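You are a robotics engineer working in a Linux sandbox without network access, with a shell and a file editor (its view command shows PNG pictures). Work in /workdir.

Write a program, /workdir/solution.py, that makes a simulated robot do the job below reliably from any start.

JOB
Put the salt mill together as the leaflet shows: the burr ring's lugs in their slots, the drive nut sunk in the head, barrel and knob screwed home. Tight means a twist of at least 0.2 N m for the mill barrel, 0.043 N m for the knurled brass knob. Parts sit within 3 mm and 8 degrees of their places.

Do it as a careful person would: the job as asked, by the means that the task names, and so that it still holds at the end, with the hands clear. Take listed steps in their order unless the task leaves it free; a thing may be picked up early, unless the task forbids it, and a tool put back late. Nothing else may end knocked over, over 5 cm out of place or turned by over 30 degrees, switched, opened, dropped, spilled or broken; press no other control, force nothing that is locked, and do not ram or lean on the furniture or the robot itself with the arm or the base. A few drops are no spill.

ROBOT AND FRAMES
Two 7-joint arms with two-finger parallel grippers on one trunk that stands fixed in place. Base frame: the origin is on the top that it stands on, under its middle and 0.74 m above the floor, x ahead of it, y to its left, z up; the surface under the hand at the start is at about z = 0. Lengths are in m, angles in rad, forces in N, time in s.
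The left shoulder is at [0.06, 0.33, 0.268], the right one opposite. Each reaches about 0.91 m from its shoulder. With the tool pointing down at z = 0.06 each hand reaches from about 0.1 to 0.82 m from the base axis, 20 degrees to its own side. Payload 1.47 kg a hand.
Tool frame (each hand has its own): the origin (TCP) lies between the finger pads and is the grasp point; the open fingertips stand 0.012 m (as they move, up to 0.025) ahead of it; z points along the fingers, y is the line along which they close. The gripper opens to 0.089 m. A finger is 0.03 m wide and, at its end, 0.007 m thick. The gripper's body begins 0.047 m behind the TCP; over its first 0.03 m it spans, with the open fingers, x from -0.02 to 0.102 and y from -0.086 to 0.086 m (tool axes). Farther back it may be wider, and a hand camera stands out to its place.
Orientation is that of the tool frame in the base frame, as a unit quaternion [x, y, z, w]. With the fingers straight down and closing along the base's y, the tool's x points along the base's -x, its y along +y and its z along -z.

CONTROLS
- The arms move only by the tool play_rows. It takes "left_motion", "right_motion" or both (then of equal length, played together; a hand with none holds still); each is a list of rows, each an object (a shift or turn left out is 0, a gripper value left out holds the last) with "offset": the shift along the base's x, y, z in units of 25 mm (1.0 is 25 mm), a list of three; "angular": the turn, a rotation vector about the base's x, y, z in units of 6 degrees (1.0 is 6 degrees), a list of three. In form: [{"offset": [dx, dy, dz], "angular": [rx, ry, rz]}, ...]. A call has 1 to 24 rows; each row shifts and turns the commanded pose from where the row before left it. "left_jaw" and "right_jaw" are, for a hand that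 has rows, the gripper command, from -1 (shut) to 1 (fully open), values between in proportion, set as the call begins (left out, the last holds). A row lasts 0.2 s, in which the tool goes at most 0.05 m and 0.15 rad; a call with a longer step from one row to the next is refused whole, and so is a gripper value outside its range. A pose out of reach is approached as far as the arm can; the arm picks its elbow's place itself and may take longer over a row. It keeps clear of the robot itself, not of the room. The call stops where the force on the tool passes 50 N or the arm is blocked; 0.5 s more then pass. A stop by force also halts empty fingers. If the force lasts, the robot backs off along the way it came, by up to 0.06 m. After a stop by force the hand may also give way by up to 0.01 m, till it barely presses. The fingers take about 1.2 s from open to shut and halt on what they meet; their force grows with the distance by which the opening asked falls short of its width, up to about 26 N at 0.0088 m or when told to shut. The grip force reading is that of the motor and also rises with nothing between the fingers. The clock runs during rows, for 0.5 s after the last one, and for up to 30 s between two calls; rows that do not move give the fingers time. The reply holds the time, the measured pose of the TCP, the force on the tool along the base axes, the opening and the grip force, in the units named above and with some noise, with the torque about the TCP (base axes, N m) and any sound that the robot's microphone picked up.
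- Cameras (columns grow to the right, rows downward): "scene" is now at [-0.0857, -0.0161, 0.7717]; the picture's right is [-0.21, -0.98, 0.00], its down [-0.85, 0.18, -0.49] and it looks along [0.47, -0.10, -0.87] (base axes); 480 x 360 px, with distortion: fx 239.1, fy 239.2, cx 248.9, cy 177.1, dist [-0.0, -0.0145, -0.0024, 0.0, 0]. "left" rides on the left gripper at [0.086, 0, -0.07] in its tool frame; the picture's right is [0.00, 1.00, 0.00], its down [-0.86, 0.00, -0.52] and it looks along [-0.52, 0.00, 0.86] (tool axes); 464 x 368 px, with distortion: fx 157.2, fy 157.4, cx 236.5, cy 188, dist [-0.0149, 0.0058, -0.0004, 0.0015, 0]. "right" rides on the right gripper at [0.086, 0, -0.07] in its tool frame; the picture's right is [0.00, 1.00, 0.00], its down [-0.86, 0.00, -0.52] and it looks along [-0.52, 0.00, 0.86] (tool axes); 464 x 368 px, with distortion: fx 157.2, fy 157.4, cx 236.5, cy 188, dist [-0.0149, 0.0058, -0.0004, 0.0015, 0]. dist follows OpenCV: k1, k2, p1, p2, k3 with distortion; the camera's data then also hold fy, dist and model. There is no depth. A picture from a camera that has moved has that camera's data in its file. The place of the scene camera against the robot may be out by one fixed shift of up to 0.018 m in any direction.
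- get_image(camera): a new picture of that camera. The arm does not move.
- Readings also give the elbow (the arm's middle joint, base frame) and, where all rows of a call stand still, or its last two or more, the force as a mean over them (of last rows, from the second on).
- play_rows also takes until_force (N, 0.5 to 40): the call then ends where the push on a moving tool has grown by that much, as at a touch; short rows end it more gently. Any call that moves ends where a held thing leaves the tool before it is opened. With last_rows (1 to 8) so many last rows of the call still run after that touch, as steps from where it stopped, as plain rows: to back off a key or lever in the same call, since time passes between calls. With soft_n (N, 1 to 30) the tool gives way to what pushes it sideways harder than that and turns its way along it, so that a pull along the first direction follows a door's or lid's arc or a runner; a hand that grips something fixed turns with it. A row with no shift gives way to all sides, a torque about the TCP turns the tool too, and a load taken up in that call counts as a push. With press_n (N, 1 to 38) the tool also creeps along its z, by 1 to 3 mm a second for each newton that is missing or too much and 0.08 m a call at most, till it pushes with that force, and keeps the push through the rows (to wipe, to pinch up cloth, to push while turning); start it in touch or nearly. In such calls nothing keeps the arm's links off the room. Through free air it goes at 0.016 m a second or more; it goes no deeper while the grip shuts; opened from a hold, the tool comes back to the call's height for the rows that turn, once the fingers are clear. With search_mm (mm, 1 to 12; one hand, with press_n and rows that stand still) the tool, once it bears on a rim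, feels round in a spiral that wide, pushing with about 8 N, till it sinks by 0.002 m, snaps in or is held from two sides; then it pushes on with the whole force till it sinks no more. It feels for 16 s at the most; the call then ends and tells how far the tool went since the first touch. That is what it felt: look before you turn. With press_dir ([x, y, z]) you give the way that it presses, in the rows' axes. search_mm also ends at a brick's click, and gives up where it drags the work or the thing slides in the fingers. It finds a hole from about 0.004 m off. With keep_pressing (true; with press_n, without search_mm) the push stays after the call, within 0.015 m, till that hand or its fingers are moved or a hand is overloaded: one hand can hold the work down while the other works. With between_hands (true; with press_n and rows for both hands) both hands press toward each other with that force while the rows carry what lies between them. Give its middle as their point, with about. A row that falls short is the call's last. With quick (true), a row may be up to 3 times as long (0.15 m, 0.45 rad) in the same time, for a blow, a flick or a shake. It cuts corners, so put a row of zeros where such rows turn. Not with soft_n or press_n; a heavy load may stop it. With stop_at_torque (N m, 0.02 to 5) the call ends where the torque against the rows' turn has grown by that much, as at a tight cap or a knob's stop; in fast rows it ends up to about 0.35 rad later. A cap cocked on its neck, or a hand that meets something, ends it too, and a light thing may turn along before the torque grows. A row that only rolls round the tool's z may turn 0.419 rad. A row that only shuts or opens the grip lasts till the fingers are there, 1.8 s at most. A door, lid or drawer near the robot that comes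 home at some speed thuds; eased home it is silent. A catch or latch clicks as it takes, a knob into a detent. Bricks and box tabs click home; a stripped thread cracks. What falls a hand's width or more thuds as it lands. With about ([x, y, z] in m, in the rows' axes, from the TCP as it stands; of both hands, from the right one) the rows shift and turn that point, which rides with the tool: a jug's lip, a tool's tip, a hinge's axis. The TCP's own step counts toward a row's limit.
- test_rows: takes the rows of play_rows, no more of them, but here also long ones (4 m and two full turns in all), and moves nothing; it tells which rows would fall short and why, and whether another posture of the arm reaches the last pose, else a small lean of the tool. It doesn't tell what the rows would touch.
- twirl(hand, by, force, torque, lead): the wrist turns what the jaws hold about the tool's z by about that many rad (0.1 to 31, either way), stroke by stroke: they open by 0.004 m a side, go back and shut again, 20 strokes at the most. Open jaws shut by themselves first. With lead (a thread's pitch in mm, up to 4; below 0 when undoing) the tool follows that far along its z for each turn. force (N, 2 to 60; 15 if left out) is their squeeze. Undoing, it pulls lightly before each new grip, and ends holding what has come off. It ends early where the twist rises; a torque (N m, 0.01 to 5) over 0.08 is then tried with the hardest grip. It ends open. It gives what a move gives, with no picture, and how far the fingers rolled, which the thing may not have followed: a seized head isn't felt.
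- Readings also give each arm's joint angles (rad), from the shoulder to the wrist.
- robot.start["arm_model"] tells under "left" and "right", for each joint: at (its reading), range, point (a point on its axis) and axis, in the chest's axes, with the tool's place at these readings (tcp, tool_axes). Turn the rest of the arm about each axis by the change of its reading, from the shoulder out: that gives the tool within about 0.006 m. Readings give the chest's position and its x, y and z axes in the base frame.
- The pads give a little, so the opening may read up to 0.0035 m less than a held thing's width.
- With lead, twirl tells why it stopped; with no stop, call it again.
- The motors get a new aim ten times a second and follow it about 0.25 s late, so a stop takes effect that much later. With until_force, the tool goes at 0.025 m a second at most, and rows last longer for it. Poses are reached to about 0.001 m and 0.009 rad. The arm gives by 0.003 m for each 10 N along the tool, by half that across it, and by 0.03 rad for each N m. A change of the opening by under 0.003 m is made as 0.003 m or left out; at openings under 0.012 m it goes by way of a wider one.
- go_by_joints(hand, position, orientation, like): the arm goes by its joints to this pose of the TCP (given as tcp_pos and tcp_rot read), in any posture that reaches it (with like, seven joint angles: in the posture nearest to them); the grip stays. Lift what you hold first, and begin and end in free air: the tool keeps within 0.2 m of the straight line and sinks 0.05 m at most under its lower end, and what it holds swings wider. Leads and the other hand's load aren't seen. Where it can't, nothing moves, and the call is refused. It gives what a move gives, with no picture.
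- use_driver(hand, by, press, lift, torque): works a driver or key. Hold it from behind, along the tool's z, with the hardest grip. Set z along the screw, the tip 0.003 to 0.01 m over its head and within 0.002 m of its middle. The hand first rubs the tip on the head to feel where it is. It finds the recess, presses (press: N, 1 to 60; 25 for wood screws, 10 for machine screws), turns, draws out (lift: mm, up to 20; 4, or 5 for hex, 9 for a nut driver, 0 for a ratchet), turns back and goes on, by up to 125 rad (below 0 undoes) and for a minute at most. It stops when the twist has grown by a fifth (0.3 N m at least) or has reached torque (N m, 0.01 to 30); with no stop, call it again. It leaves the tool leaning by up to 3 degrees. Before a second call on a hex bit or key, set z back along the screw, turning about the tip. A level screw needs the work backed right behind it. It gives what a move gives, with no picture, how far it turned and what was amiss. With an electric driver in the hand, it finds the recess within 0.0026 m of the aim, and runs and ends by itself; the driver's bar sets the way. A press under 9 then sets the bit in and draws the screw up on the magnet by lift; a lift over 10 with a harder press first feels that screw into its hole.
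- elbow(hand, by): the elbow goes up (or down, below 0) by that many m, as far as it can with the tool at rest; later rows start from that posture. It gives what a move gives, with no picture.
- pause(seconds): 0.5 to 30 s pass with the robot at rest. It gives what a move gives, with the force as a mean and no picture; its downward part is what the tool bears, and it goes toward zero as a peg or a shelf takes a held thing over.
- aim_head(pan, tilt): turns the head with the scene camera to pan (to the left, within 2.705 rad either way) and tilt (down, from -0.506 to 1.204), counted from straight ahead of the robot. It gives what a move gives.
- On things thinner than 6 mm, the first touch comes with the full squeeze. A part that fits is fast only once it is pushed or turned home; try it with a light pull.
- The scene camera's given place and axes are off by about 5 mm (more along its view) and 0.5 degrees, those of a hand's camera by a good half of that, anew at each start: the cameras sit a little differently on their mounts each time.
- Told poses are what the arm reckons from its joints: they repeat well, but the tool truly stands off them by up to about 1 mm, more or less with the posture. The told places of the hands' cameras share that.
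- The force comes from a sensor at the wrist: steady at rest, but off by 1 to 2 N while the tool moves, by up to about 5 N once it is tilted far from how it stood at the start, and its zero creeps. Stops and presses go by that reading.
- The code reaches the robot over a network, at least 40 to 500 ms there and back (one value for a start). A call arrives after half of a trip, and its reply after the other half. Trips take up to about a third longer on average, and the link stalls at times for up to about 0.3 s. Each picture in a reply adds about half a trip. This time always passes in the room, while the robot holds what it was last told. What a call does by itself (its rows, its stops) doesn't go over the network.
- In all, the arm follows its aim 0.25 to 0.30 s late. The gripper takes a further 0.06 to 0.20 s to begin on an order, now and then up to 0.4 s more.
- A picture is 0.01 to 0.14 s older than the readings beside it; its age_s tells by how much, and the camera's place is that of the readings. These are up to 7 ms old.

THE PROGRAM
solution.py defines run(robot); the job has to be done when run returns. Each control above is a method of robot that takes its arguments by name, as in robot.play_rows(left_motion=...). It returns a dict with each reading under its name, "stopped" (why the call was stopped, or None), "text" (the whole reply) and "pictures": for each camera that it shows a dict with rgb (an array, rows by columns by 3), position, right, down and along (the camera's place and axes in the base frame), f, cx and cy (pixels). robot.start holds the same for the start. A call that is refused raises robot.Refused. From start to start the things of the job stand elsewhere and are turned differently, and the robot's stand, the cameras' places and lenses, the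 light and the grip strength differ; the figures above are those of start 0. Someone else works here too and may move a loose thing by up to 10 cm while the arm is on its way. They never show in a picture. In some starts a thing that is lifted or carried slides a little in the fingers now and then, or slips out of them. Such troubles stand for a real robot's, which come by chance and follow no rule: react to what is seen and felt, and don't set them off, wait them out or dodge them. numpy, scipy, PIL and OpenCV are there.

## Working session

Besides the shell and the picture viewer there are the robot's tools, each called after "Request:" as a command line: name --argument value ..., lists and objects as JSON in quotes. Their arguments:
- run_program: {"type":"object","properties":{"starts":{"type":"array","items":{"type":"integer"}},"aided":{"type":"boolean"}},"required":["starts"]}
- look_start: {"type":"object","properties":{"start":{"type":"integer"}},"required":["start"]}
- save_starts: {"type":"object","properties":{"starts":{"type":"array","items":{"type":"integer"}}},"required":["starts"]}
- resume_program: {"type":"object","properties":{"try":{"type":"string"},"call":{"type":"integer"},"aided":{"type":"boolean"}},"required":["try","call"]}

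Start 0 reads:
time: 0.0
left_tcp_pos: [0.3617, 0.15, 0.3136]
left_tcp_rot: [-0.001, 1.0, 0.0, 0.0]
left_wrist_force: [0.0, 0.0, 0.0]
left_moment: [0.0, 0.0, 0.0]
left_width: 0.0888
left_gripper_force: 0.1
left_joint angles: [1.073, -0.487, -0.424, 2.211, -0.197, 1.382, -2.41]
left_elbow: [0.0341, 0.424, 0.5491]
right_tcp_pos: [0.4299, -0.1713, 0.2641]
right_tcp_rot: [0.0, 1.0, 0.0, 0.0]
right_wrist_force: [0.0, 0.0, 0.0]
right_moment: [0.0, 0.0, 0.0]
right_width: 0.0888
right_gripper_force: 0.1
right_joint angles: [1.44, -0.424, -0.895, 2.182, -0.346, 1.253, -2.44]
right_elbow: [0.089, -0.4249, 0.549]
chest position: [0.0001, -0.0, 0.268]
chest axes: [[1.0, 0.0004, 0.0], [-0.0004, 1.0, 0.0], [0.0, 0.0, 1.0]]
head pan, tilt: [-0.213, 1.063]
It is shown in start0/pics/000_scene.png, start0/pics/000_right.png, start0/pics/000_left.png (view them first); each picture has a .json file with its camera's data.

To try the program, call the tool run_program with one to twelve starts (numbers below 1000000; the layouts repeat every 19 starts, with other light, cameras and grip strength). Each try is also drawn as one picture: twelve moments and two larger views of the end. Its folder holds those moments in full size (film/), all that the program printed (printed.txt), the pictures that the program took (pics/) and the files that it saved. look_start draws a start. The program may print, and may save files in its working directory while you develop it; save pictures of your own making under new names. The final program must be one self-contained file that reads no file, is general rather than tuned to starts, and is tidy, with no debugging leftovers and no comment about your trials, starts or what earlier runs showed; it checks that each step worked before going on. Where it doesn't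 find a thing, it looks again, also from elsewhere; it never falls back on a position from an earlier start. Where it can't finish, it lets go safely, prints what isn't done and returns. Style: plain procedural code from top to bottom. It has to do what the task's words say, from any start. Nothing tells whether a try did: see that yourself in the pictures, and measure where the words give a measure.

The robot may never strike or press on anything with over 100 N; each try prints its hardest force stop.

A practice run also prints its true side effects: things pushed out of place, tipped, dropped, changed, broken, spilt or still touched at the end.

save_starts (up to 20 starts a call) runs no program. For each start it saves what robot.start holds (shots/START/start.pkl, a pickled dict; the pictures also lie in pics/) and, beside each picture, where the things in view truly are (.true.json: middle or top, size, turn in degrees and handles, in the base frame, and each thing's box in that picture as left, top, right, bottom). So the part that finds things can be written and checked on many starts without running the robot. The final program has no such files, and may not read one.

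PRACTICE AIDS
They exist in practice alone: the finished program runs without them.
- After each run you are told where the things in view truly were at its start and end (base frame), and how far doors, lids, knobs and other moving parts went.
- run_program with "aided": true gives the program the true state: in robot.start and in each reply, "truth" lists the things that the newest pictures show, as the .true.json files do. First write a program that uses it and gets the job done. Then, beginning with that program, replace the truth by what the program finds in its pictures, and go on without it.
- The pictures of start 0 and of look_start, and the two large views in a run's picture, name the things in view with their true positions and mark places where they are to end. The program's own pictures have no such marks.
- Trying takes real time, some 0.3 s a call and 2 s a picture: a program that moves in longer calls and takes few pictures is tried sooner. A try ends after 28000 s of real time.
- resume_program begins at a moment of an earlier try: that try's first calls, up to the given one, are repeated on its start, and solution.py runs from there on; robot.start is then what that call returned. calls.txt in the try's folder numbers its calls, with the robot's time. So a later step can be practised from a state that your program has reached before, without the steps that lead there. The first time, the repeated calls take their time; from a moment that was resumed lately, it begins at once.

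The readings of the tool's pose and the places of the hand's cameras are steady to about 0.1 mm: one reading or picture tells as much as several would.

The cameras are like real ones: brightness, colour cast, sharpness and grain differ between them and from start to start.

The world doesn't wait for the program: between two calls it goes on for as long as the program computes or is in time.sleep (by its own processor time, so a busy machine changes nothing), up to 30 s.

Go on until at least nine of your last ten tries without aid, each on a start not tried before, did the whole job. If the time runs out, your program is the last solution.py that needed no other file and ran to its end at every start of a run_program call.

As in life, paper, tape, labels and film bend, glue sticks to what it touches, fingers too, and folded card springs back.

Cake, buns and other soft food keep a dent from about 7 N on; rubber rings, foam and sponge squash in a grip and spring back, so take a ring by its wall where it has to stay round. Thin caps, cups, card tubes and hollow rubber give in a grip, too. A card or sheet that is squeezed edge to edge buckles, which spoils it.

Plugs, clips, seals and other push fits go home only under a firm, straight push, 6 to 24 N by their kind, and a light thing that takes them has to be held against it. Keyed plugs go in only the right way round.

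```bash
cd /workdir; ls -laR . | head -50; cat start0/pics/*.json; nproc; free -g
```

```text
.:
total 16
drwxr-xr-x  4 agent agent 4096 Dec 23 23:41 .
drwxr-xr-x 22 root  root  4096 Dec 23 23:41 ..
drwxr-xr-x  2 agent agent 4096 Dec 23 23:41 pics
drwxr-xr-x  3 agent agent 4096 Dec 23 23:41 start0

./pics:
total 8
drwxr-xr-x 2 agent agent 4096 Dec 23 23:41 .
drwxr-xr-x 4 agent agent 4096 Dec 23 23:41 ..

./start0:
total 12
drwxr-xr-x 3 agent agent 4096 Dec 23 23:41 .
drwxr-xr-x 4 agent agent 4096 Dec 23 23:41 ..
drwxr-xr-x 2 agent agent 4096 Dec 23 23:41 pics

./start0/pics:
total 756
drwxr-xr-x 2 agent agent   4096 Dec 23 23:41 .
drwxr-xr-x 3 agent agent   4096 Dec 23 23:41 ..
-rw-r--r-- 1 agent agent    274 Jan  1  1970 000_left.json
-rw-r--r-- 1 agent agent 239162 Jan  1  1970 000_left.png
-rw-r--r-- 1 agent agent    274 Jan  1  1970 000_right.json
-rw-r--r-- 1 agent agent 243576 Jan  1  1970 000_right.png
-rw-r--r-- 1 agent agent    275 Jan  1  1970 000_scene.json
-rw-r--r-- 1 agent agent 264365 Jan  1  1970 000_scene.png
{"position": [0.2746, 0.1498, 0.3828], "right": [0.0004, 1.0, 0.0003], "down": [0.8551, -0.0005, 0.5184], "along": [0.5184, 0.0001, -0.8551], "f": 157.2, "cx": 236.5, "cy": 188.0, "fy": 157.4, "dist": [-0.0149, 0.0058, -0.0004, 0.0015, 0], "model": "radial", "age_s": 0.042}{"position": [0.3436, -0.1728, 0.334], "right": [0.0007, 1.0, 0.0009], "down": [0.8558, -0.0011, 0.5173], "along": [0.5173, 0.0004, -0.8558], "f": 157.2, "cx": 236.5, "cy": 188.0, "fy": 157.4, "dist": [-0.0149, 0.0058, -0.0004, 0.0015, 0], "model": "radial", "age_s": 0.023}{"position": [-0.0857, -0.0161, 0.7717], "right": [-0.2108, -0.9775, 0.0], "down": [-0.8545, 0.1843, -0.4857], "along": [0.4748, -0.1024, -0.8741], "f": 239.1, "cx": 248.9, "cy": 177.1, "fy": 239.2, "dist": [-0.0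, -0.0145, -0.0024, 0.0, 0], "model": "radial", "age_s": 0.023}2
               total        used        free      shared  buff/cache   available
Mem:               3           0           3           0           0           3
Swap:              0           0           0
```

View /workdir/start0/pics/000_scene.png

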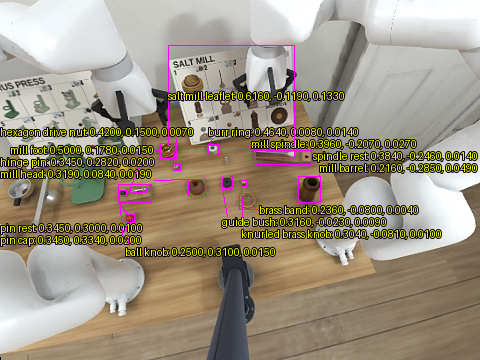

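View /workdir/start0/pics/000_right.png

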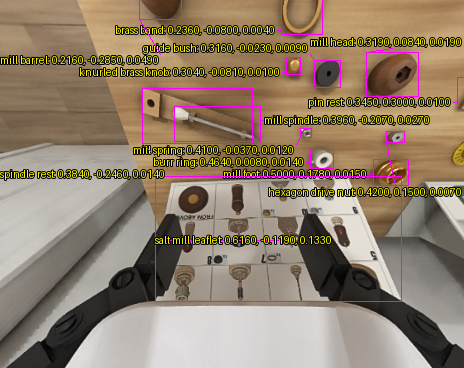

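View /workdir/start0/pics/000_left.png

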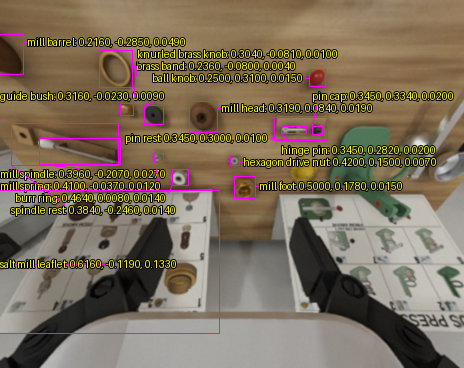

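Request:
save_starts --starts '[0,1,2,3,4,5,6,7,8,9,10,11,12,13,14,15,16,17,18]'

```text
shots/0: start.pkl, pics/000_scene.true.json, pics/000_right.true.json, pics/000_left.true.json
shots/1: start.pkl, pics/000_scene.true.json, pics/000_right.true.json, pics/000_left.true.json
shots/2: start.pkl, pics/000_scene.true.json, pics/000_right.true.json, pics/000_left.true.json
shots/3: start.pkl, pics/000_scene.true.json, pics/000_right.true.json, pics/000_left.true.json
shots/4: start.pkl, pics/000_scene.true.json, pics/000_right.true.json, pics/000_left.true.json
shots/5: start.pkl, pics/000_scene.true.json, pics/000_right.true.json, pics/000_left.true.json
shots/6: start.pkl, pics/000_scene.true.json, pics/000_right.true.json, pics/000_left.true.json
shots/7: start.pkl, pics/000_scene.true.json, pics/000_right.true.json, pics/000_left.true.json
shots/8: start.pkl, pics/000_scene.true.json, pics/000_right.true.json, pics/000_left.true.json
shots/9: start.pkl, pics/000_scene.true.json, pics/000_right.true.json, pics/000_left.true.json
shots/10: start.pkl, pics/000_scene.true.json, pics/000_right.true.json, pics/000_left.true.json
shots/11: start.pkl, pics/000_scene.true.json, pics/000_right.true.json, pics/000_left.true.json
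shots/12: start.pkl, pics/000_scene.true.json, pics/000_right.true.json, pics/000_left.true.json
shots/13: start.pkl, pics/000_scene.true.json, pics/000_right.true.json, pics/000_left.true.json
shots/14: start.pkl, pics/000_scene.true.json, pics/000_right.true.json, pics/000_left.true.json
shots/15: start.pkl, pics/000_scene.true.json, pics/000_right.true.json, pics/000_left.true.json
shots/16: start.pkl, pics/000_scene.true.json, pics/000_right.true.json, pics/000_left.true.json
shots/17: start.pkl, pics/000_scene.true.json, pics/000_right.true.json, pics/000_left.true.json
shots/18: start.pkl, pics/000_scene.true.json, pics/000_right.true.json, pics/000_left.true.json
```

Request:
look_start --start 1

```text
time: 0.0
left_tcp_pos: [0.4619, -0.0307, 0.2659]
left_tcp_rot: [-0.001, 1.0, 0.0, 0.0]
left_wrist_force: [0.0, 0.0, 0.0]
left_moment: [0.0, 0.0, 0.0]
left_width: 0.0889
left_gripper_force: 0.1
left_joint angles: [0.525, 0.222, 0.232, 1.662, -0.052, 1.264, -2.372]
left_elbow: [0.153, 0.2621, 0.543]
right_tcp_pos: [0.3485, -0.477, 0.3281]
right_tcp_rot: [-0.001, 1.0, 0.001, -0.001]
right_wrist_force: [0.0, 0.0, 0.0]
right_moment: [0.0, 0.0, 0.0]
right_width: 0.0889
right_gripper_force: 0.1
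right_joint angles: [-0.944, -0.571, 0.351, 2.238, 0.188, 1.45, 2.471]
right_elbow: [0.0059, -0.225, 0.5411]
chest position: [-0.0001, 0.0, 0.2679]
chest axes: [[1.0, 0.0004, 0.0], [-0.0004, 1.0, 0.0], [0.0, 0.0, 1.0]]
head pan, tilt: [-0.178, 1.045]
pictures: runs/002_start1/pics/000_scene.png, runs/002_start1/pics/000_right.png, runs/002_start1/pics/000_left.png
```

```bash
cd /workdir; ls shots/0 shots/0/pics; cat shots/0/pics/000_scene.true.json; python3 -c "
import pickle
d=pickle.load(open('shots/0/start.pkl','rb'))
for k,v in d.items():
    if k=='pictures':
        for c,p in v.items(): print(c,{a:(b if a!='rgb' else b.shape) for a,b in p.items()})
    else: print(k,':',v)
"; python3 -V; pip list 2>/dev/null
```

```text
shots/0:
pics
start.pkl

shots/0/pics:
000_left.json
000_left.png
000_left.true.json
000_right.json
000_right.png
000_right.true.json
000_scene.json
000_scene.png
000_scene.true.json
{"time_s": 0.0, "things": [{"name": "mill foot", "centre": [0.5, 0.178, 0.015], "size": [0.058, 0.058, 0.03], "yaw": -23.0, "tilt": 0, "foot_top_z": [0.0, 0.03], "box": [160, 143, 176, 158]}, {"name": "mill spindle", "centre": [0.396, -0.207, 0.027], "size": [0.02, 0.02, 0.163], "yaw": -107.0, "tilt": 90, "foot_top_z": [0.017, 0.037], "box": [251, 150, 294, 157]}, {"name": "mill spring", "centre": [0.41, -0.037, 0.012], "size": [0.011, 0.011, 0.024], "yaw": -108.0, "tilt": 0, "foot_top_z": [0.0, 0.024]}, {"name": "burr ring", "centre": [0.464, 0.008, 0.014], "size": [0.041, 0.032, 0.028], "yaw": 114.0, "tilt": 0, "foot_top_z": [0.0, 0.028], "box": [208, 144, 218, 155]}, {"name": "brass band", "centre": [0.236, -0.08, 0.004], "size": [0.053, 0.053, 0.008], "yaw": 24.0, "tilt": 0, "foot_top_z": [0.0, 0.008], "box": [239, 193, 255, 209]}, {"name": "guide bush", "centre":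 [0.316, -0.023, 0.009], "size": [0.035, 0.035, 0.018], "yaw": 103.0, "tilt": 0, "foot_top_z": [0.0, 0.018], "box": [222, 177, 232, 188]}, {"name": "mill head", "centre": [0.319, 0.084, 0.019], "size": [0.056, 0.056, 0.037], "yaw": -83.0, "tilt": 0, "foot_top_z": [0.0, 0.037], "box": [188, 179, 205, 195]}, {"name": "hexagon drive nut", "centre": [0.42, 0.15, 0.007], "size": [0.019, 0.022, 0.014], "yaw": 132.0, "tilt": 0, "foot_top_z": [0.0, 0.014], "box": [173, 164, 180, 170]}, {"name": "mill barrel", "centre": [0.216, -0.285, 0.049], "size": [0.056, 0.056, 0.097], "yaw": 62.0, "tilt": 0, "foot_top_z": [0.0, 0.097], "box": [298, 176, 320, 202]}, {"name": "knurled brass knob", "centre": [0.304, -0.081, 0.01], "size": [0.021, 0.021, 0.02], "yaw": 160.0, "tilt": 0, "foot_top_z": [0.0, 0.02], "box": [241, 180, 246, 186]}, {"name": "salt mill leaflet", "centre": [0.616, -0.119, 0.133], "size": [0.42, 0.193, 0.265], "yaw": -87.0, "tilt": 0, "foot_top_z": [0.0, 0.265], "box": [168, 45, 294, 145]}, {"name": "spindle rest", "centre": [0.384, -0.246, 0.014], "size": [0.205, 0.04, 0.028], "yaw": -107.0, "tilt": 0, "foot_top_z": [0.0, 0.028], "box": [255, 150, 311, 164]}, {"name": "hinge pin", "centre": [0.345, 0.282, 0.02], "size": [0.016, 0.016, 0.054], "yaw": -79.0, "tilt": 90, "foot_top_z": [0.012, 0.028], "box": [130, 187, 146, 192]}, {"name": "pin rest", "centre": [0.345, 0.3, 0.01], "size": [0.11, 0.05, 0.02], "yaw": -90.0, "tilt": 0, "foot_top_z": [0.0, 0.021], "box": [118, 184, 151, 202]}, {"name": "pin cap", "centre": [0.345, 0.334, 0.02], "size": [0.016, 0.016, 0.014], "yaw": 67.0, "tilt": 90, "foot_top_z": [0.012, 0.028], "box": [119, 190, 126, 195]}, {"name": "ball knob", "centre": [0.25, 0.31, 0.015], "size": [0.028, 0.028, 0.03], "yaw": -90.0, "tilt": 0, "foot_top_z":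 [0.0, 0.03], "box": [125, 214, 134, 222]}]}stopped : None
text : time: 0.0
left_tcp_pos: [0.3617, 0.15, 0.3136]
left_tcp_rot: [-0.001, 1.0, 0.0, 0.0]
left_wrist_force: [0.0, 0.0, 0.0]
left_moment: [0.0, 0.0, 0.0]
left_width: 0.0888
left_gripper_force: 0.1
left_joint angles: [1.073, -0.487, -0.424, 2.211, -0.197, 1.382, -2.41]
left_elbow: [0.0341, 0.424, 0.5491]
right_tcp_pos: [0.4299, -0.1713, 0.2641]
right_tcp_rot: [0.0, 1.0, 0.0, 0.0]
right_wrist_force: [0.0, 0.0, 0.0]
right_moment: [0.0, 0.0, 0.0]
right_width: 0.0888
right_gripper_force: 0.1
right_joint angles: [1.44, -0.424, -0.895, 2.182, -0.346, 1.253, -2.44]
right_elbow: [0.089, -0.4249, 0.549]
chest position: [0.0001, -0.0, 0.268]
chest axes: [[1.0, 0.0004, 0.0], [-0.0004, 1.0, 0.0], [0.0, 0.0, 1.0]]
head pan, tilt: [-0.213, 1.063]
time : 0.0
left_tcp_pos : [0.3617, 0.15, 0.3136]
left_tcp_rot : [-0.001, 1.0, 0.0, 0.0]
left_wrist_force : [0.0, 0.0, 0.0]
left_moment : [0.0, 0.0, 0.0]
left_width : 0.0888
left_gripper_force : 0.1
left_joint angles : [1.073, -0.487, -0.424, 2.211, -0.197, 1.382, -2.41]
left_elbow : [0.0341, 0.424, 0.5491]
right_tcp_pos : [0.4299, -0.1713, 0.2641]
right_tcp_rot : [0.0, 1.0, 0.0, 0.0]
right_wrist_force : [0.0, 0.0, 0.0]
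right_moment : [0.0, 0.0, 0.0]
right_width : 0.0888
right_gripper_force : 0.1
right_joint angles : [1.44, -0.424, -0.895, 2.182, -0.346, 1.253, -2.44]
right_elbow : [0.089, -0.4249, 0.549]
chest position : [0.0001, -0.0, 0.268]
chest axes : [[1.0, 0.0004, 0.0], [-0.0004, 1.0, 0.0], [0.0, 0.0, 1.0]]
head pan, tilt : [-0.213, 1.063]
scene {'position': array([-0.0857, -0.0161,  0.7717]), 'right': array([-0.2108, -0.9775,  0.    ]), 'down': array([-0.8545,  0.1843, -0.4857]), 'along': array([ 0.4748, -0.1024, -0.8741]), 'f': 239.1, 'cx': 248.9, 'cy': 177.1, 'fy': 239.2, 'dist': array([-0.    , -0.0145, -0.0024,  0.    ,  0.    ]), 'model': 'radial', 'age_s': 0.023, 'rgb': (360, 480, 3)}
right {'position': array([ 0.3436, -0.1728,  0.334 ]), 'right': array([7.e-04, 1.e+00, 9.e-04]), 'down': array([ 0.8558, -0.0011,  0.5173]), 'along': array([ 5.173e-01,  4.000e-04, -8.558e-01]), 'f': 157.2, 'cx': 236.5, 'cy': 188.0, 'fy': 157.4, 'dist': array([-0.0149,  0.0058, -0.0004,  0.0015,  0.    ]), 'model': 'radial', 'age_s': 0.023, 'rgb': (368, 464, 3)}
left {'position': array([0.2746, 0.1498, 0.3828]), 'right': array([4.e-04, 1.e+00, 3.e-04]), 'down': array([ 8.551e-01, -5.000e-04,  5.184e-01]), 'along': array([ 5.184e-01,  1.000e-04, -8.551e-01]), 'f': 157.2, 'cx': 236.5, 'cy': 188.0, 'fy': 157.4, 'dist': array([-0.0149,  0.0058, -0.0004,  0.0015,  0.    ]), 'model': 'radial', 'age_s': 0.042, 'rgb': (368, 464, 3)}
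arm_model : {'left': {'at': [1.0732, -0.4873, -0.42394, 2.21203, -0.19722, 1.38213, -2.41013], 'range': [[-3.05433, 3.05433], [-2.02458, 2.05949], [-3.05433, 3.05433], [-0.05236, 3.15905], [-3.05433, 3.05433], [-1.65806, 3.10669], [-3.05433, 3.05433]], 'point': [[0.06, 0.33, 0.0], [0.06, 0.33, 0.0], [-0.0055, 0.4505, 0.2589], [0.0337, 0.4237, 0.2813], [0.3049, 0.2009, 0.2921], [0.3049, 0.2009, 0.2921], [0.3616, 0.1501, 0.1952]], 'axis': [[0.0, 0.0, -1.0], [0.8787, 0.4774, 0.0], [0.2235, -0.4114, -0.8836], [0.6274, 0.7545, -0.1926], [-0.7315, 0.6558, 0.1865], [0.6675, 0.7446, -0.0001], [-0.0008, 0.0008, 1.0]], 'slides': [False, False, False, False, False, False, False], 'tcp': [0.3617, 0.15, 0.0454], 'tool_axes': [[-1.0, -0.0005, -0.0008], [-0.0005, 1.0, -0.0008], [0.0008, -0.0008, -1.0]]}, 'right': {'at': [1.44025, -0.42377, -0.89605, 2.18166, -0.34488, 1.25332, -2.44014], 'range': [[-3.05433, 3.05433], [-2.02458, 2.05949], [-3.05433, 3.05433], [-0.05236, 3.15905], [-3.05433, 3.05433], [-1.65806, 3.10669], [-3.05433, 3.05433]], 'point': [[0.06, -0.33, 0.0], [0.06, -0.33, 0.0], [0.0443, -0.4494, 0.2671], [0.0889, -0.4251, 0.2806], [0.3717, -0.2205, 0.2429], [0.3717, -0.2205, 0.2429], [0.4297, -0.1714, 0.1459]], 'axis': [[0.0, 0.0, 1.0], [-0.9915, 0.1301, 0.0], [-0.0535, -0.4077, 0.9116], [-0.5268, 0.787, 0.3211], [0.7256, 0.6131, -0.3124], [-0.6454, 0.7638, -0.0001], [-0.0002, -0.0003, -1.0]], 'slides': [False, False, False, False, False, False, False], 'tcp': [0.4297, -0.1715, -0.0039], 'tool_axes': [[-1.0, -0.0002, 0.0002], [-0.0002, 1.0, -0.0003], [-0.0002, -0.0003, -1.0]]}}
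Python 3.13.15
```

View /workdir/runs/002_start1/pics/000_scene.png

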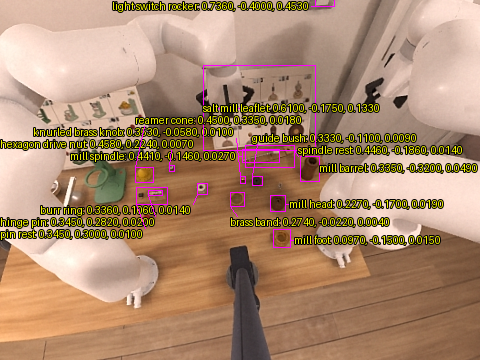

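```bash
cd /workdir; mkdir -p dev; cat > dev/layouts.py <<'E'
import json,glob,pickle,numpy as np,cv2
L={}
for s in range(19):
    d={}
    for c in ['scene','left','right']:
        for t in json.load(open(f'shots/{s}/pics/000_{c}.true.json'))['things']:
            d[t['name']]=t
    L[s]=d
if __name__=='__main__':
    names=sorted({n for d in L.values() for n in d})
    for n in names:
        print(n)
        for s in L:
            if n in L[s]:
                t=L[s][n]; print('  ',s,t['centre'],t['size'],t['yaw'],t['tilt'],{k:v for k,v in t.items() if k not in('name','centre','size','yaw','tilt','box')})
E
python3 dev/layouts.py > dev/layouts.txt; grep -v '^ ' dev/layouts.txt; for n in "mill foot" "mill spindle" "spindle rest" "mill barrel" "mill spring" "salt mill leaflet"; do grep -A19 "^$n" dev/layouts.txt; done; python3 -c "import scipy,cv2,PIL,numpy;print(scipy.__version__,cv2.__version__,PIL.__version__,numpy.__version__)"; python3 -c "import torch"; python3 -c "import matplotlib"; python3 -c "import mujoco"; which gcc g++
```

```text
ball knob
brass band
burr ring
guide bush
hexagon drive nut
hinge pin
knurled brass knob
light switch rocker
1.16.1 4.12.0 12.3.0 2.3.5Traceback (most recent call last):
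  File "/workdir/dev/layouts.py", line 15, in <module>
    t=L[s][n]; print('  ',s,t['centre'],t['size'],t['yaw'],t['tilt'],{k:v for k,v in t.items() if k not in('name','centre','size','yaw','tilt','box')})
                                        ~^^^^^^^^
KeyError: 'size'
Traceback (most recent call last):
  File "<string>", line 1, in <module>
    import torch
ModuleNotFoundError: No module named 'torch'
Traceback (most recent call last):
  File "<string>", line 1, in <module>
    import matplotlib
ModuleNotFoundError: No module named 'matplotlib'
which: no gcc in (/usr/local/sbin:/usr/local/bin:/usr/sbin:/usr/bin:/sbin:/bin)
which: no g++ in (/usr/local/sbin:/usr/local/bin:/usr/sbin:/usr/bin:/sbin:/bin)
```

```bash
cd /workdir; python3 -c "
import cv2,numpy as np,pickle
ims=[pickle.load(open(f'shots/{s}/start.pkl','rb'))['pictures']['scene']['rgb'][:,:,::-1] for s in range(19)]
print([i.shape for i in ims])
ims.append(ims[0]*0)
cv2.imwrite('pics/all_scene.png',np.vstack([np.hstack(ims[i*4:i*4+4]) for i in range(5)]))
for s in range(19):
    d=pickle.load(open(f'shots/{s}/start.pkl','rb'))
    print(s,d['left_tcp_pos'],d['right_tcp_pos'],d['left_joint angles'],d['right_joint angles'],d['head pan, tilt'],[ (round(p['f']),round(p['cx']),round(p['cy'])) for p in d['pictures'].values()],d['pictures']['scene']['position'])
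"
```

```text
[(360, 480, 3), (360, 480, 3), (360, 480, 3), (360, 480, 3), (360, 480, 3), (360, 480, 3), (360, 480, 3), (360, 480, 3), (360, 480, 3), (360, 480, 3), (360, 480, 3), (360, 480, 3), (360, 480, 3), (360, 480, 3), (360, 480, 3), (360, 480, 3), (360, 480, 3), (360, 480, 3), (360, 480, 3)]
0 [0.3617, 0.15, 0.3136] [0.4299, -0.1713, 0.2641] [1.073, -0.487, -0.424, 2.211, -0.197, 1.382, -2.41] [1.44, -0.424, -0.895, 2.182, -0.346, 1.253, -2.44] [-0.213, 1.063] [(239, 249, 177), (157, 236, 188), (157, 236, 188)] [-0.0857 -0.0161  0.7717]
1 [0.4619, -0.0307, 0.2659] [0.3485, -0.477, 0.3281] [0.525, 0.222, 0.232, 1.662, -0.052, 1.264, -2.372] [-0.944, -0.571, 0.351, 2.238, 0.188, 1.45, 2.471] [-0.178, 1.045] [(219, 249, 177), (157, 236, 188), (157, 236, 188)] [-0.0837 -0.0138  0.7731]
2 [0.4463, 0.1228, 0.2518] [0.3784, -0.2659, 0.3487] [0.707, -0.12, -0.204, 2.101, -0.026, 1.157, -2.627] [1.286, -0.78, -0.7, 2.147, -0.471, 1.635, -2.429] [-0.328, 1.112] [(225, 249, 177), (157, 236, 188), (157, 236, 188)] [-0.0919 -0.0232  0.7681]
3 [0.5237, 0.0146, 0.2846] [0.3834, -0.2588, 0.286] [0.22, 0.316, 0.457, 1.51, -0.141, 1.349, -2.452] [1.265, -0.78, -0.766, 2.314, -0.513, 1.463, -2.417] [-0.244, 1.079] [(215, 249, 177), (157, 236, 188), (157, 236, 188)] [-0.0874 -0.0181  0.7705]
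4 [0.4358, 0.1558, 0.2446] [0.4195, -0.195, 0.3001] [0.686, -0.199, -0.234, 2.199, -0.052, 1.136, -2.665] [1.426, -0.541, -0.848, 2.14, -0.405, 1.396, -2.414] [-0.188, 1.04] [(251, 249, 177), (157, 236, 188), (157, 236, 188)] [-0.0833 -0.0147  0.7735]
5 [0.4625, 0.0237, 0.3289] [0.3747, -0.2715, 0.3224] [0.539, 0.094, 0.117, 1.641, -0.01, 1.41, -2.482] [1.255, -0.817, -0.712, 2.238, -0.497, 1.58, -2.426] [-0.307, 0.981] [(222, 249, 177), (157, 236, 188), (157, 236, 188)] [-0.0811 -0.0252  0.7781]
6 [0.3618, 0.1488, 0.3165] [0.3544, -0.1665, 0.3464] [1.073, -0.482, -0.422, 2.199, -0.192, 1.391, -2.412] [1.098, -0.543, -0.435, 2.149, -0.22, 1.494, -2.405] [-0.168, 1.035] [(251, 249, 177), (157, 236, 188), (157, 236, 188)] [-0.0827 -0.013   0.7739]
7 [0.462, -0.028, 0.2626] [0.3779, -0.4012, 0.298] [0.616, 0.213, 0.126, 1.679, -0.028, 1.251, -2.395] [-0.826, -0.6, 0.466, 2.318, 0.26, 1.381, 2.658] [-0.632, 1.051] [(219, 249, 177), (157, 236, 188), (157, 236, 188)] [-0.0978 -0.0455  0.7726]
8 [0.5187, 0.0212, 0.2929] [0.4301, -0.4307, 0.3262] [0.265, 0.278, 0.389, 1.527, -0.106, 1.358, -2.477] [-1.196, -0.471, 0.738, 2.075, 0.314, 1.435, 2.583] [-0.223, 1.087] [(233, 249, 177), (157, 236, 188), (157, 236, 188)] [-0.0879 -0.0165  0.7699]
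9 [0.3648, 0.1424, 0.3092] [0.5357, -0.3221, 0.2456] [1.072, -0.461, -0.419, 2.208, -0.185, 1.361, -2.412] [1.719, -0.485, -1.489, 1.955, -0.51, 1.269, -2.737] [0.005, 1.094] [(227, 249, 177), (157, 236, 188), (157, 236, 188)] [-8.650e-02  4.000e-04  7.694e-01]
10 [0.3866, -0.0625, 0.3099] [0.451, -0.4748, 0.3182] [0.784, 0.108, 0.099, 1.677, -0.01, 1.358, -2.257] [-1.201, -0.298, 0.731, 2.002, 0.202, 1.368, 2.608] [-0.124, 1.063] [(218, 249, 177), (157, 236, 188), (157, 236, 188)] [-0.0845 -0.0094  0.7716]
11 [0.4418, 0.1377, 0.2545] [0.3732, -0.273, 0.3313] [0.698, -0.159, -0.218, 2.133, -0.037, 1.166, -2.644] [1.243, -0.812, -0.695, 2.217, -0.485, 1.6, -2.438] [-0.161, 1.044] [(249, 249, 177), (157, 236, 188), (157, 236, 188)] [-0.0833 -0.0125  0.7731]
12 [0.3892, 0.0392, 0.3304] [0.4186, -0.4851, 0.2538] [0.695, -0.134, 0.026, 1.894, 0.003, 1.382, -2.421] [-1.22, -0.38, 0.716, 2.246, 0.264, 1.204, 2.505] [-0.365, 1.075] [(213, 249, 177), (157, 236, 188), (157, 236, 188)] [-0.0899 -0.0269  0.7708]
13 [0.462, 0.0268, 0.3169] [0.3797, -0.407, 0.3089] [0.421, 0.086, 0.237, 1.688, -0.019, 1.372, -2.48] [-0.836, -0.585, 0.456, 2.278, 0.25, 1.407, 2.653] [-0.175, 1.047] [(262, 249, 177), (157, 236, 188), (157, 236, 188)] [-0.0837 -0.0136  0.7729]
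14 [0.3864, -0.063, 0.2894] [0.3627, -0.4636, 0.2682] [0.791, 0.11, 0.093, 1.733, -0.01, 1.299, -2.257] [-1.143, -0.62, 0.585, 2.381, 0.337, 1.311, 2.403] [-0.075, 1.112] [(229, 249, 177), (157, 236, 188), (157, 236, 188)] [-0.0883 -0.0054  0.7681]
15 [0.39, -0.041, 0.3144] [0.3714, -0.5225, 0.321] [0.761, 0.059, 0.087, 1.724, -0.005, 1.358, -2.29] [-1.025, -0.422, 0.38, 2.152, 0.155, 1.384, 2.438] [-0.197, 1.084] [(245, 249, 177), (157, 236, 188), (157, 236, 188)] [-0.0871 -0.0146  0.7702]
16 [0.4546, -0.0863, 0.2492] [0.0688, -0.7302, 0.3506] [0.621, 0.351, 0.234, 1.536, -0.084, 1.265, -2.276] [-1.531, -0.262, -0.016, 1.962, -0.003, 1.442, 1.595] [-0.517, 1.005] [(217, 249, 177), (157, 236, 188), (157, 236, 188)] [-0.0896 -0.0399  0.7762]
17 [0.4627, -0.0013, 0.2621] [0.4015, -0.5013, 0.3172] [0.482, 0.157, 0.223, 1.756, -0.037, 1.232, -2.428] [-1.176, -0.408, 0.585, 2.11, 0.223, 1.382, 2.468] [-0.148, 1.075] [(213, 249, 177), (157, 236, 188), (157, 236, 188)] [-0.0858 -0.0111  0.7708]
18 [0.4625, 0.0161, 0.341] [0.3664, -0.2828, 0.3168] [0.485, 0.115, 0.192, 1.583, -0.023, 1.447, -2.463] [1.234, -0.864, -0.703, 2.274, -0.518, 1.595, -2.426] [-0.14, 1.054] [(237, 249, 177), (157, 236, 188), (157, 236, 188)] [-0.084  -0.0107  0.7724]
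```

View /workdir/pics/all_scene.png

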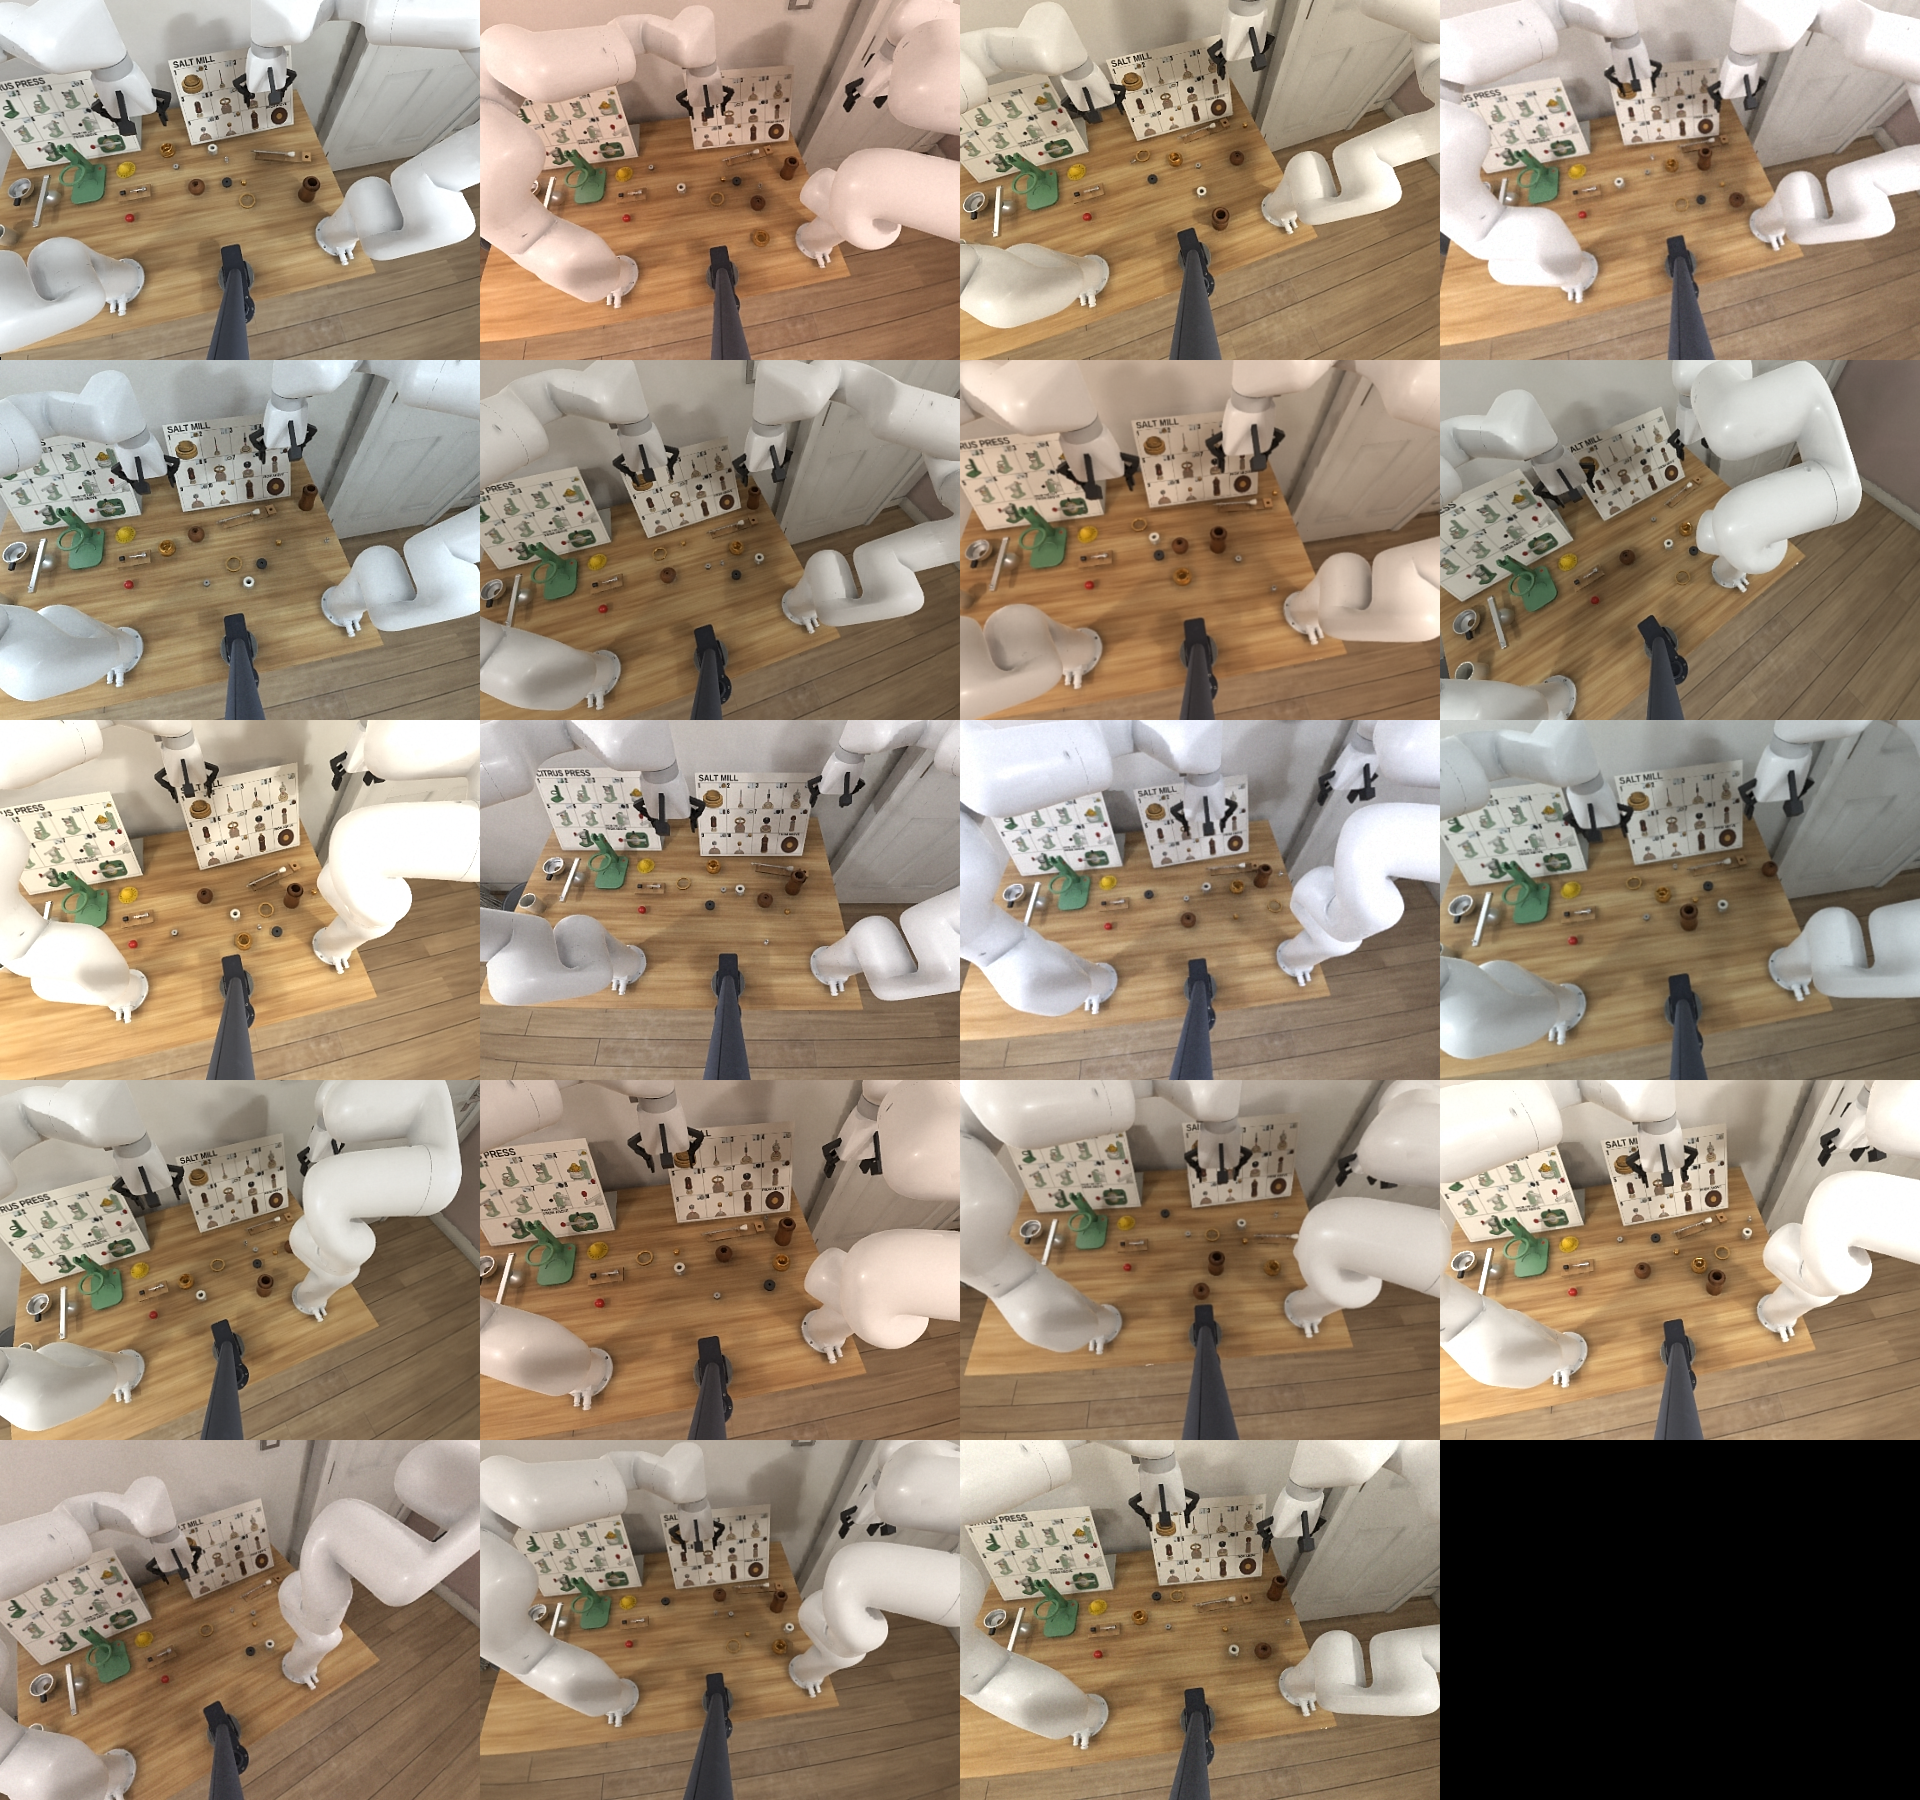

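```bash
cd /workdir; cat > dev/layouts.py <<'E'
import json,glob,pickle,numpy as np,cv2
L={}
for s in range(19):
    d={}
    for c in ['scene','left','right']:
        for t in json.load(open(f'/workdir/shots/{s}/pics/000_{c}.true.json'))['things']:
            d[t['name']]=t
    L[s]=d
if __name__=='__main__':
    names=sorted({n for d in L.values() for n in d})
    print(names)
    N=['mill foot','mill spindle','spindle rest','mill spring','burr ring','brass band','guide bush','mill head','hexagon drive nut','mill barrel','knurled brass knob','salt mill leaflet']
    for n in N:
        print(n,{(tuple(L[s][n]['size']),L[s][n]['tilt'],L[s][n]['centre'][2]) for s in L if n in L[s]})
        print('   ',' '.join(f"{s}:({L[s][n]['centre'][0]*1000:.0f},{L[s][n]['centre'][1]*1000:.0f}"+(f",{L[s][n]['yaw']:.0f}" if n in('mill spindle','spindle rest','salt mill leaflet') else '')+")" for s in L if n in L[s]))
    for n in names:
        if n not in N: print(n,{(tuple(L[s][n].get('centre',())),tuple(L[s][n].get('size',()))) for s in L if n in L[s]})
E
python3 dev/layouts.py
```

```text
['ball knob', 'brass band', 'burr ring', 'guide bush', 'hexagon drive nut', 'hinge pin', 'knurled brass knob', 'light switch rocker', 'mill barrel', 'mill foot', 'mill head', 'mill spindle', 'mill spring', 'pin cap', 'pin rest', 'reamer cone', 'salt mill leaflet', 'spindle rest']
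mill foot {((0.058, 0.058, 0.03), 0, 0.015)}
    0:(500,178) 1:(97,-150) 2:(374,-38) 3:(383,-47) 4:(362,189) 5:(341,-196) 6:(232,19) 7:(296,-307) 8:(135,-49) 9:(442,61) 10:(361,-184) 11:(373,15) 12:(284,76) 13:(296,-269) 14:(212,-254) 15:(271,-120) 16:(163,-543) 17:(163,-255) 18:(379,173)
mill spindle {((0.02, 0.02, 0.163), 90, 0.027)}
    0:(396,-207,-107) 1:(441,-146,-82) 2:(461,-154,-85) 3:(455,-166,-90) 4:(434,-72,-83) 5:(440,-178,-87) 6:(482,-205,-95) 7:(455,-381,-80) 8:(352,-178,-75) 9:(435,-169,-99) 10:(451,-149,-90) 11:(459,-163,-86) 12:(416,-293,-89) 13:(444,-101,-88) 14:(333,-287,-96) 15:(427,-122,-78) 16:(436,-364,-85) 17:(447,-194,-93) 18:(398,-105,-86)
spindle rest {((0.205, 0.04, 0.028), 0, 0.014)}
    0:(384,-246,-107) 1:(446,-186,-82) 2:(464,-195,-85) 3:(455,-207,-90) 4:(439,-113,-83) 5:(442,-219,-87) 6:(478,-246,-95) 7:(462,-421,-80) 8:(363,-218,-75) 9:(428,-210,-99) 10:(451,-190,-90) 11:(462,-204,-86) 12:(416,-334,-89) 13:(445,-142,-88) 14:(329,-328,-96) 15:(435,-162,-78) 17:(445,-235,-93) 18:(401,-145,-86)
mill spring {((0.011, 0.011, 0.024), 90, 0.006), ((0.011, 0.011, 0.024), 0, 0.012)}
    0:(410,-37) 1:(296,-196) 2:(421,120) 3:(443,25) 4:(285,-361) 5:(294,-121) 6:(145,-257) 7:(171,-517) 10:(402,-376) 11:(482,-43) 12:(362,-195) 13:(486,-264) 14:(441,-315) 15:(427,-354) 16:(395,-227) 17:(343,-32) 18:(288,-361)
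burr ring {((0.041, 0.032, 0.028), 0, 0.014)}
    0:(464,8) 1:(336,106) 2:(206,-91) 3:(348,166) 4:(183,-63) 5:(267,-261) 6:(386,98) 7:(278,-212) 8:(232,-39) 9:(333,-43) 10:(368,-62) 11:(293,-177) 12:(206,36) 13:(326,63) 14:(401,-167) 15:(364,-322) 16:(181,-279) 17:(233,-311) 18:(202,-145)
brass band {((0.053, 0.053, 0.008), 0, 0.004)}
    0:(236,-80) 1:(274,-22) 2:(436,78) 3:(209,-48) 4:(263,-27) 5:(412,100) 6:(460,152) 7:(141,-179) 8:(233,-149) 9:(368,175) 10:(262,-313) 11:(441,113) 12:(309,-57) 13:(393,177) 14:(368,-51) 15:(307,-214) 16:(366,-95) 17:(193,-82) 18:(461,31)
guide bush {((0.035, 0.035, 0.018), 0, 0.009)}
    0:(316,-23) 1:(333,-110) 2:(317,64) 3:(206,-124) 4:(242,-118) 5:(232,-157) 6:(320,88) 7:(200,-274) 8:(143,-164) 9:(272,67) 10:(367,166) 11:(379,-146) 12:(254,-203) 13:(223,-209) 14:(478,129) 15:(410,15) 16:(196,-202) 17:(427,173) 18:(465,109)
mill head {((0.056, 0.056, 0.037), 0, 0.019)}
    0:(319,84) 1:(227,-170) 2:(297,-264) 3:(174,-252) 4:(397,85) 5:(306,81) 6:(344,14) 7:(327,-56) 8:(330,56) 9:(294,-134) 10:(240,20) 11:(413,-382) 12:(276,-363) 13:(360,-87) 14:(143,4) 15:(286,76) 16:(268,-477) 17:(428,-57) 18:(189,-244)
hexagon drive nut {((0.019, 0.022, 0.014), 0, 0.007)}
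    0:(420,150) 1:(458,224) 2:(317,-114) 3:(375,55) 4:(211,68) 5:(299,-68) 6:(264,-172) 7:(417,-228) 8:(214,174) 9:(338,19) 10:(332,21) 11:(296,78) 12:(317,-222) 13:(217,-42) 14:(377,41) 15:(431,146) 16:(343,-299) 17:(330,-92) 18:(327,72)
mill barrel {((0.056, 0.056, 0.097), 0, 0.049)}
    0:(216,-285) 1:(335,-320) 2:(85,-116) 3:(359,-178) 4:(456,-340) 5:(541,-342) 6:(327,-114) 7:(176,-436) 8:(247,-248) 9:(347,-245) 10:(376,-286) 11:(256,-58) 12:(148,-188) 13:(392,-301) 14:(229,-54) 15:(183,-154) 16:(332,-587) 17:(342,-289) 18:(416,-348)
knurled brass knob {((0.021, 0.021, 0.02), 0, 0.01)}
    0:(304,-81) 1:(353,-58) 2:(436,-359) 3:(250,-221) 4:(310,-194) 5:(428,2) 6:(518,-377) 7:(288,-401) 8:(263,-339) 9:(249,-213) 10:(234,-157) 11:(334,-92) 12:(276,-292) 13:(395,70) 14:(328,-173) 15:(339,-51) 16:(293,-277) 17:(232,-143) 18:(290,-131)
salt mill leaflet {((0.42, 0.193, 0.265), 0, 0.133)}
    0:(616,-119,-87) 1:(610,-175,-93) 2:(608,-125,-91) 3:(610,-85,-96) 4:(606,-85,-90) 5:(615,-66,-85) 7:(634,-268,-90) 8:(567,-141,-85) 9:(598,-93,-89) 10:(616,-52,-85) 11:(627,-101,-88) 12:(579,-246,-91) 13:(612,-155,-92) 14:(617,-182,-86) 15:(596,-77,-88) 16:(633,-320,-90) 17:(591,-78,-89) 18:(614,-113,-91)
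ball knob {((0.25, 0.31, 0.015), (0.028, 0.028, 0.03)), ((0.25, 0.11, 0.015), (0.028, 0.028, 0.03)), ((0.25, 0.26, 0.015), (0.028, 0.028, 0.03))}
hinge pin {((0.295, 0.182, 0.02), (0.016, 0.016, 0.054)), ((0.345, 0.232, 0.02), (0.016, 0.016, 0.054)), ((0.345, 0.082, 0.02), (0.016, 0.016, 0.054)), ((0.345, 0.282, 0.02), (0.016, 0.016, 0.054)), ((0.295, 0.282, 0.02), (0.016, 0.016, 0.054))}
light switch rocker {((0.736, -0.4, 0.453), ()), ((0.686, -0.5, 0.453), ())}
pin cap {((0.345, 0.134, 0.02), (0.016, 0.016, 0.014)), ((0.345, 0.334, 0.02), (0.016, 0.016, 0.014)), ((0.345, 0.284, 0.02), (0.016, 0.016, 0.014))}
pin rest {((0.295, 0.2, 0.01), (0.11, 0.05, 0.02)), ((0.345, 0.1, 0.01), (0.11, 0.05, 0.02)), ((0.345, 0.3, 0.01), (0.11, 0.05, 0.02)), ((0.345, 0.25, 0.01), (0.11, 0.05, 0.02))}
reamer cone {((0.45, 0.335, 0.018), (0.069, 0.069, 0.036)), ((0.45, 0.135, 0.018), (0.069, 0.069, 0.036)), ((0.4, 0.335, 0.018), (0.069, 0.069, 0.036)), ((0.4, 0.235, 0.018), (0.069, 0.069, 0.036))}
```

```bash
cd /workdir; cat > dev/base0.py <<'E'
import pickle, time
import numpy as np, cv2
from scipy.spatial.transform import Rotation as Rot
S={}
DOWN=np.diag([-1.,1.,-1.])
def rv(v): return Rot.from_rotvec(np.asarray(v,float)).as_matrix()
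def rz(a): return rv([0,0,a])
def note(r):
    S['r']=r
    for t in r.get('truth') or []:
        if isinstance(t,dict): S.setdefault('T',{})[t['name']]=t
    return r
def pose(h):
    r=S['r']; return np.array(r[h+'_tcp_pos']),Rot.from_quat(r[h+'_tcp_rot']).as_matrix()
def show(h,tag=''):
    r=S['r']
    print(tag,'t',r['time'],r[h+'_tcp_pos'],r[h+'_tcp_rot'],'F',r[h+'_wrist_force'],'M',r[h+'_moment'],'w',r[h+'_width'],'g',r[h+'_gripper_force'],'q',r[h+'_joint angles'],'stop',r['stopped'])
def move(h,p=None,R=None,jaw=None,step=0.04,astep=0.14,**kw):
    p0,R0=pose(h)
    p=p0 if p is None else np.array(p,float); R=R0 if R is None else R
    d=p-p0; w=Rot.from_matrix(R@R0.T).as_rotvec()
    n=max(1,int(np.ceil(max(np.linalg.norm(d)/step,np.linalg.norm(w)/astep))))
    row={'offset':list(d/n/0.025),'angular':list(np.degrees(w)/n/6)}
    while n>0:
        k=min(n,24); n-=k
        a={h+'_motion':[row]*k}
        if jaw is not None: a[h+'_jaw']=jaw
        r=note(S['robot'].play_rows(**a,**kw))
        if r['stopped']: print('STOP',r['stopped']); break
    return r
def snap(c,name):
    r=note(S['robot'].get_image(camera=c))
    pickle.dump(r,open(name+'.pkl','wb'))
    return r['pictures'][c]
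E
cat dev/base0.py > solution.py; cat >> solution.py <<'E'
def run(robot):
    S['robot']=robot; note(robot.start)
    print(dir(robot))
    print(robot.start.get('truth'))
    r=move('left',[0.25,0.35,0.35])
    print(r.keys()); print(r['text']); print(r['pictures'].keys())
    show('left')
    # leaflet
    c=np.array([0.616,-0.119,0]); yaw=np.radians(3)
    ex=rz(yaw)@[1,0,0]; ey=rz(yaw)@[0,1,0]; ez=np.array([0,0,1.])
    lean=np.radians(27)
    up=ex*np.sin(lean)+ez*np.cos(lean); n=ex*np.cos(lean)-ez*np.sin(lean)
    o=c-ex*0.0965
    move('right',[0.33,-0.17,0.3],rz(-1.5)@DOWN); show('right')
    move('right',[0.33,-0.17,0.3],rz(-3.1)@DOWN); show('right')
    R=np.column_stack([up,-ey,n]); print(np.linalg.det(R))
    move('right',o+up*0.15-n*0.15,R); show('right'); snap('right','leaf_all')
    for i,v in enumerate([0.19,0.11,0.05]):
        for j,u in enumerate([0.15,0.05,-0.05,-0.15]):
            move('right',o+up*v+ey*u-n*0.035,R); show('right'); snap('right',f'leaf_{i}{j}')
    move('right',o+up*0.15-n*0.15,R)
    print(S['r']['text'])
E
```

```text
(no output)
```

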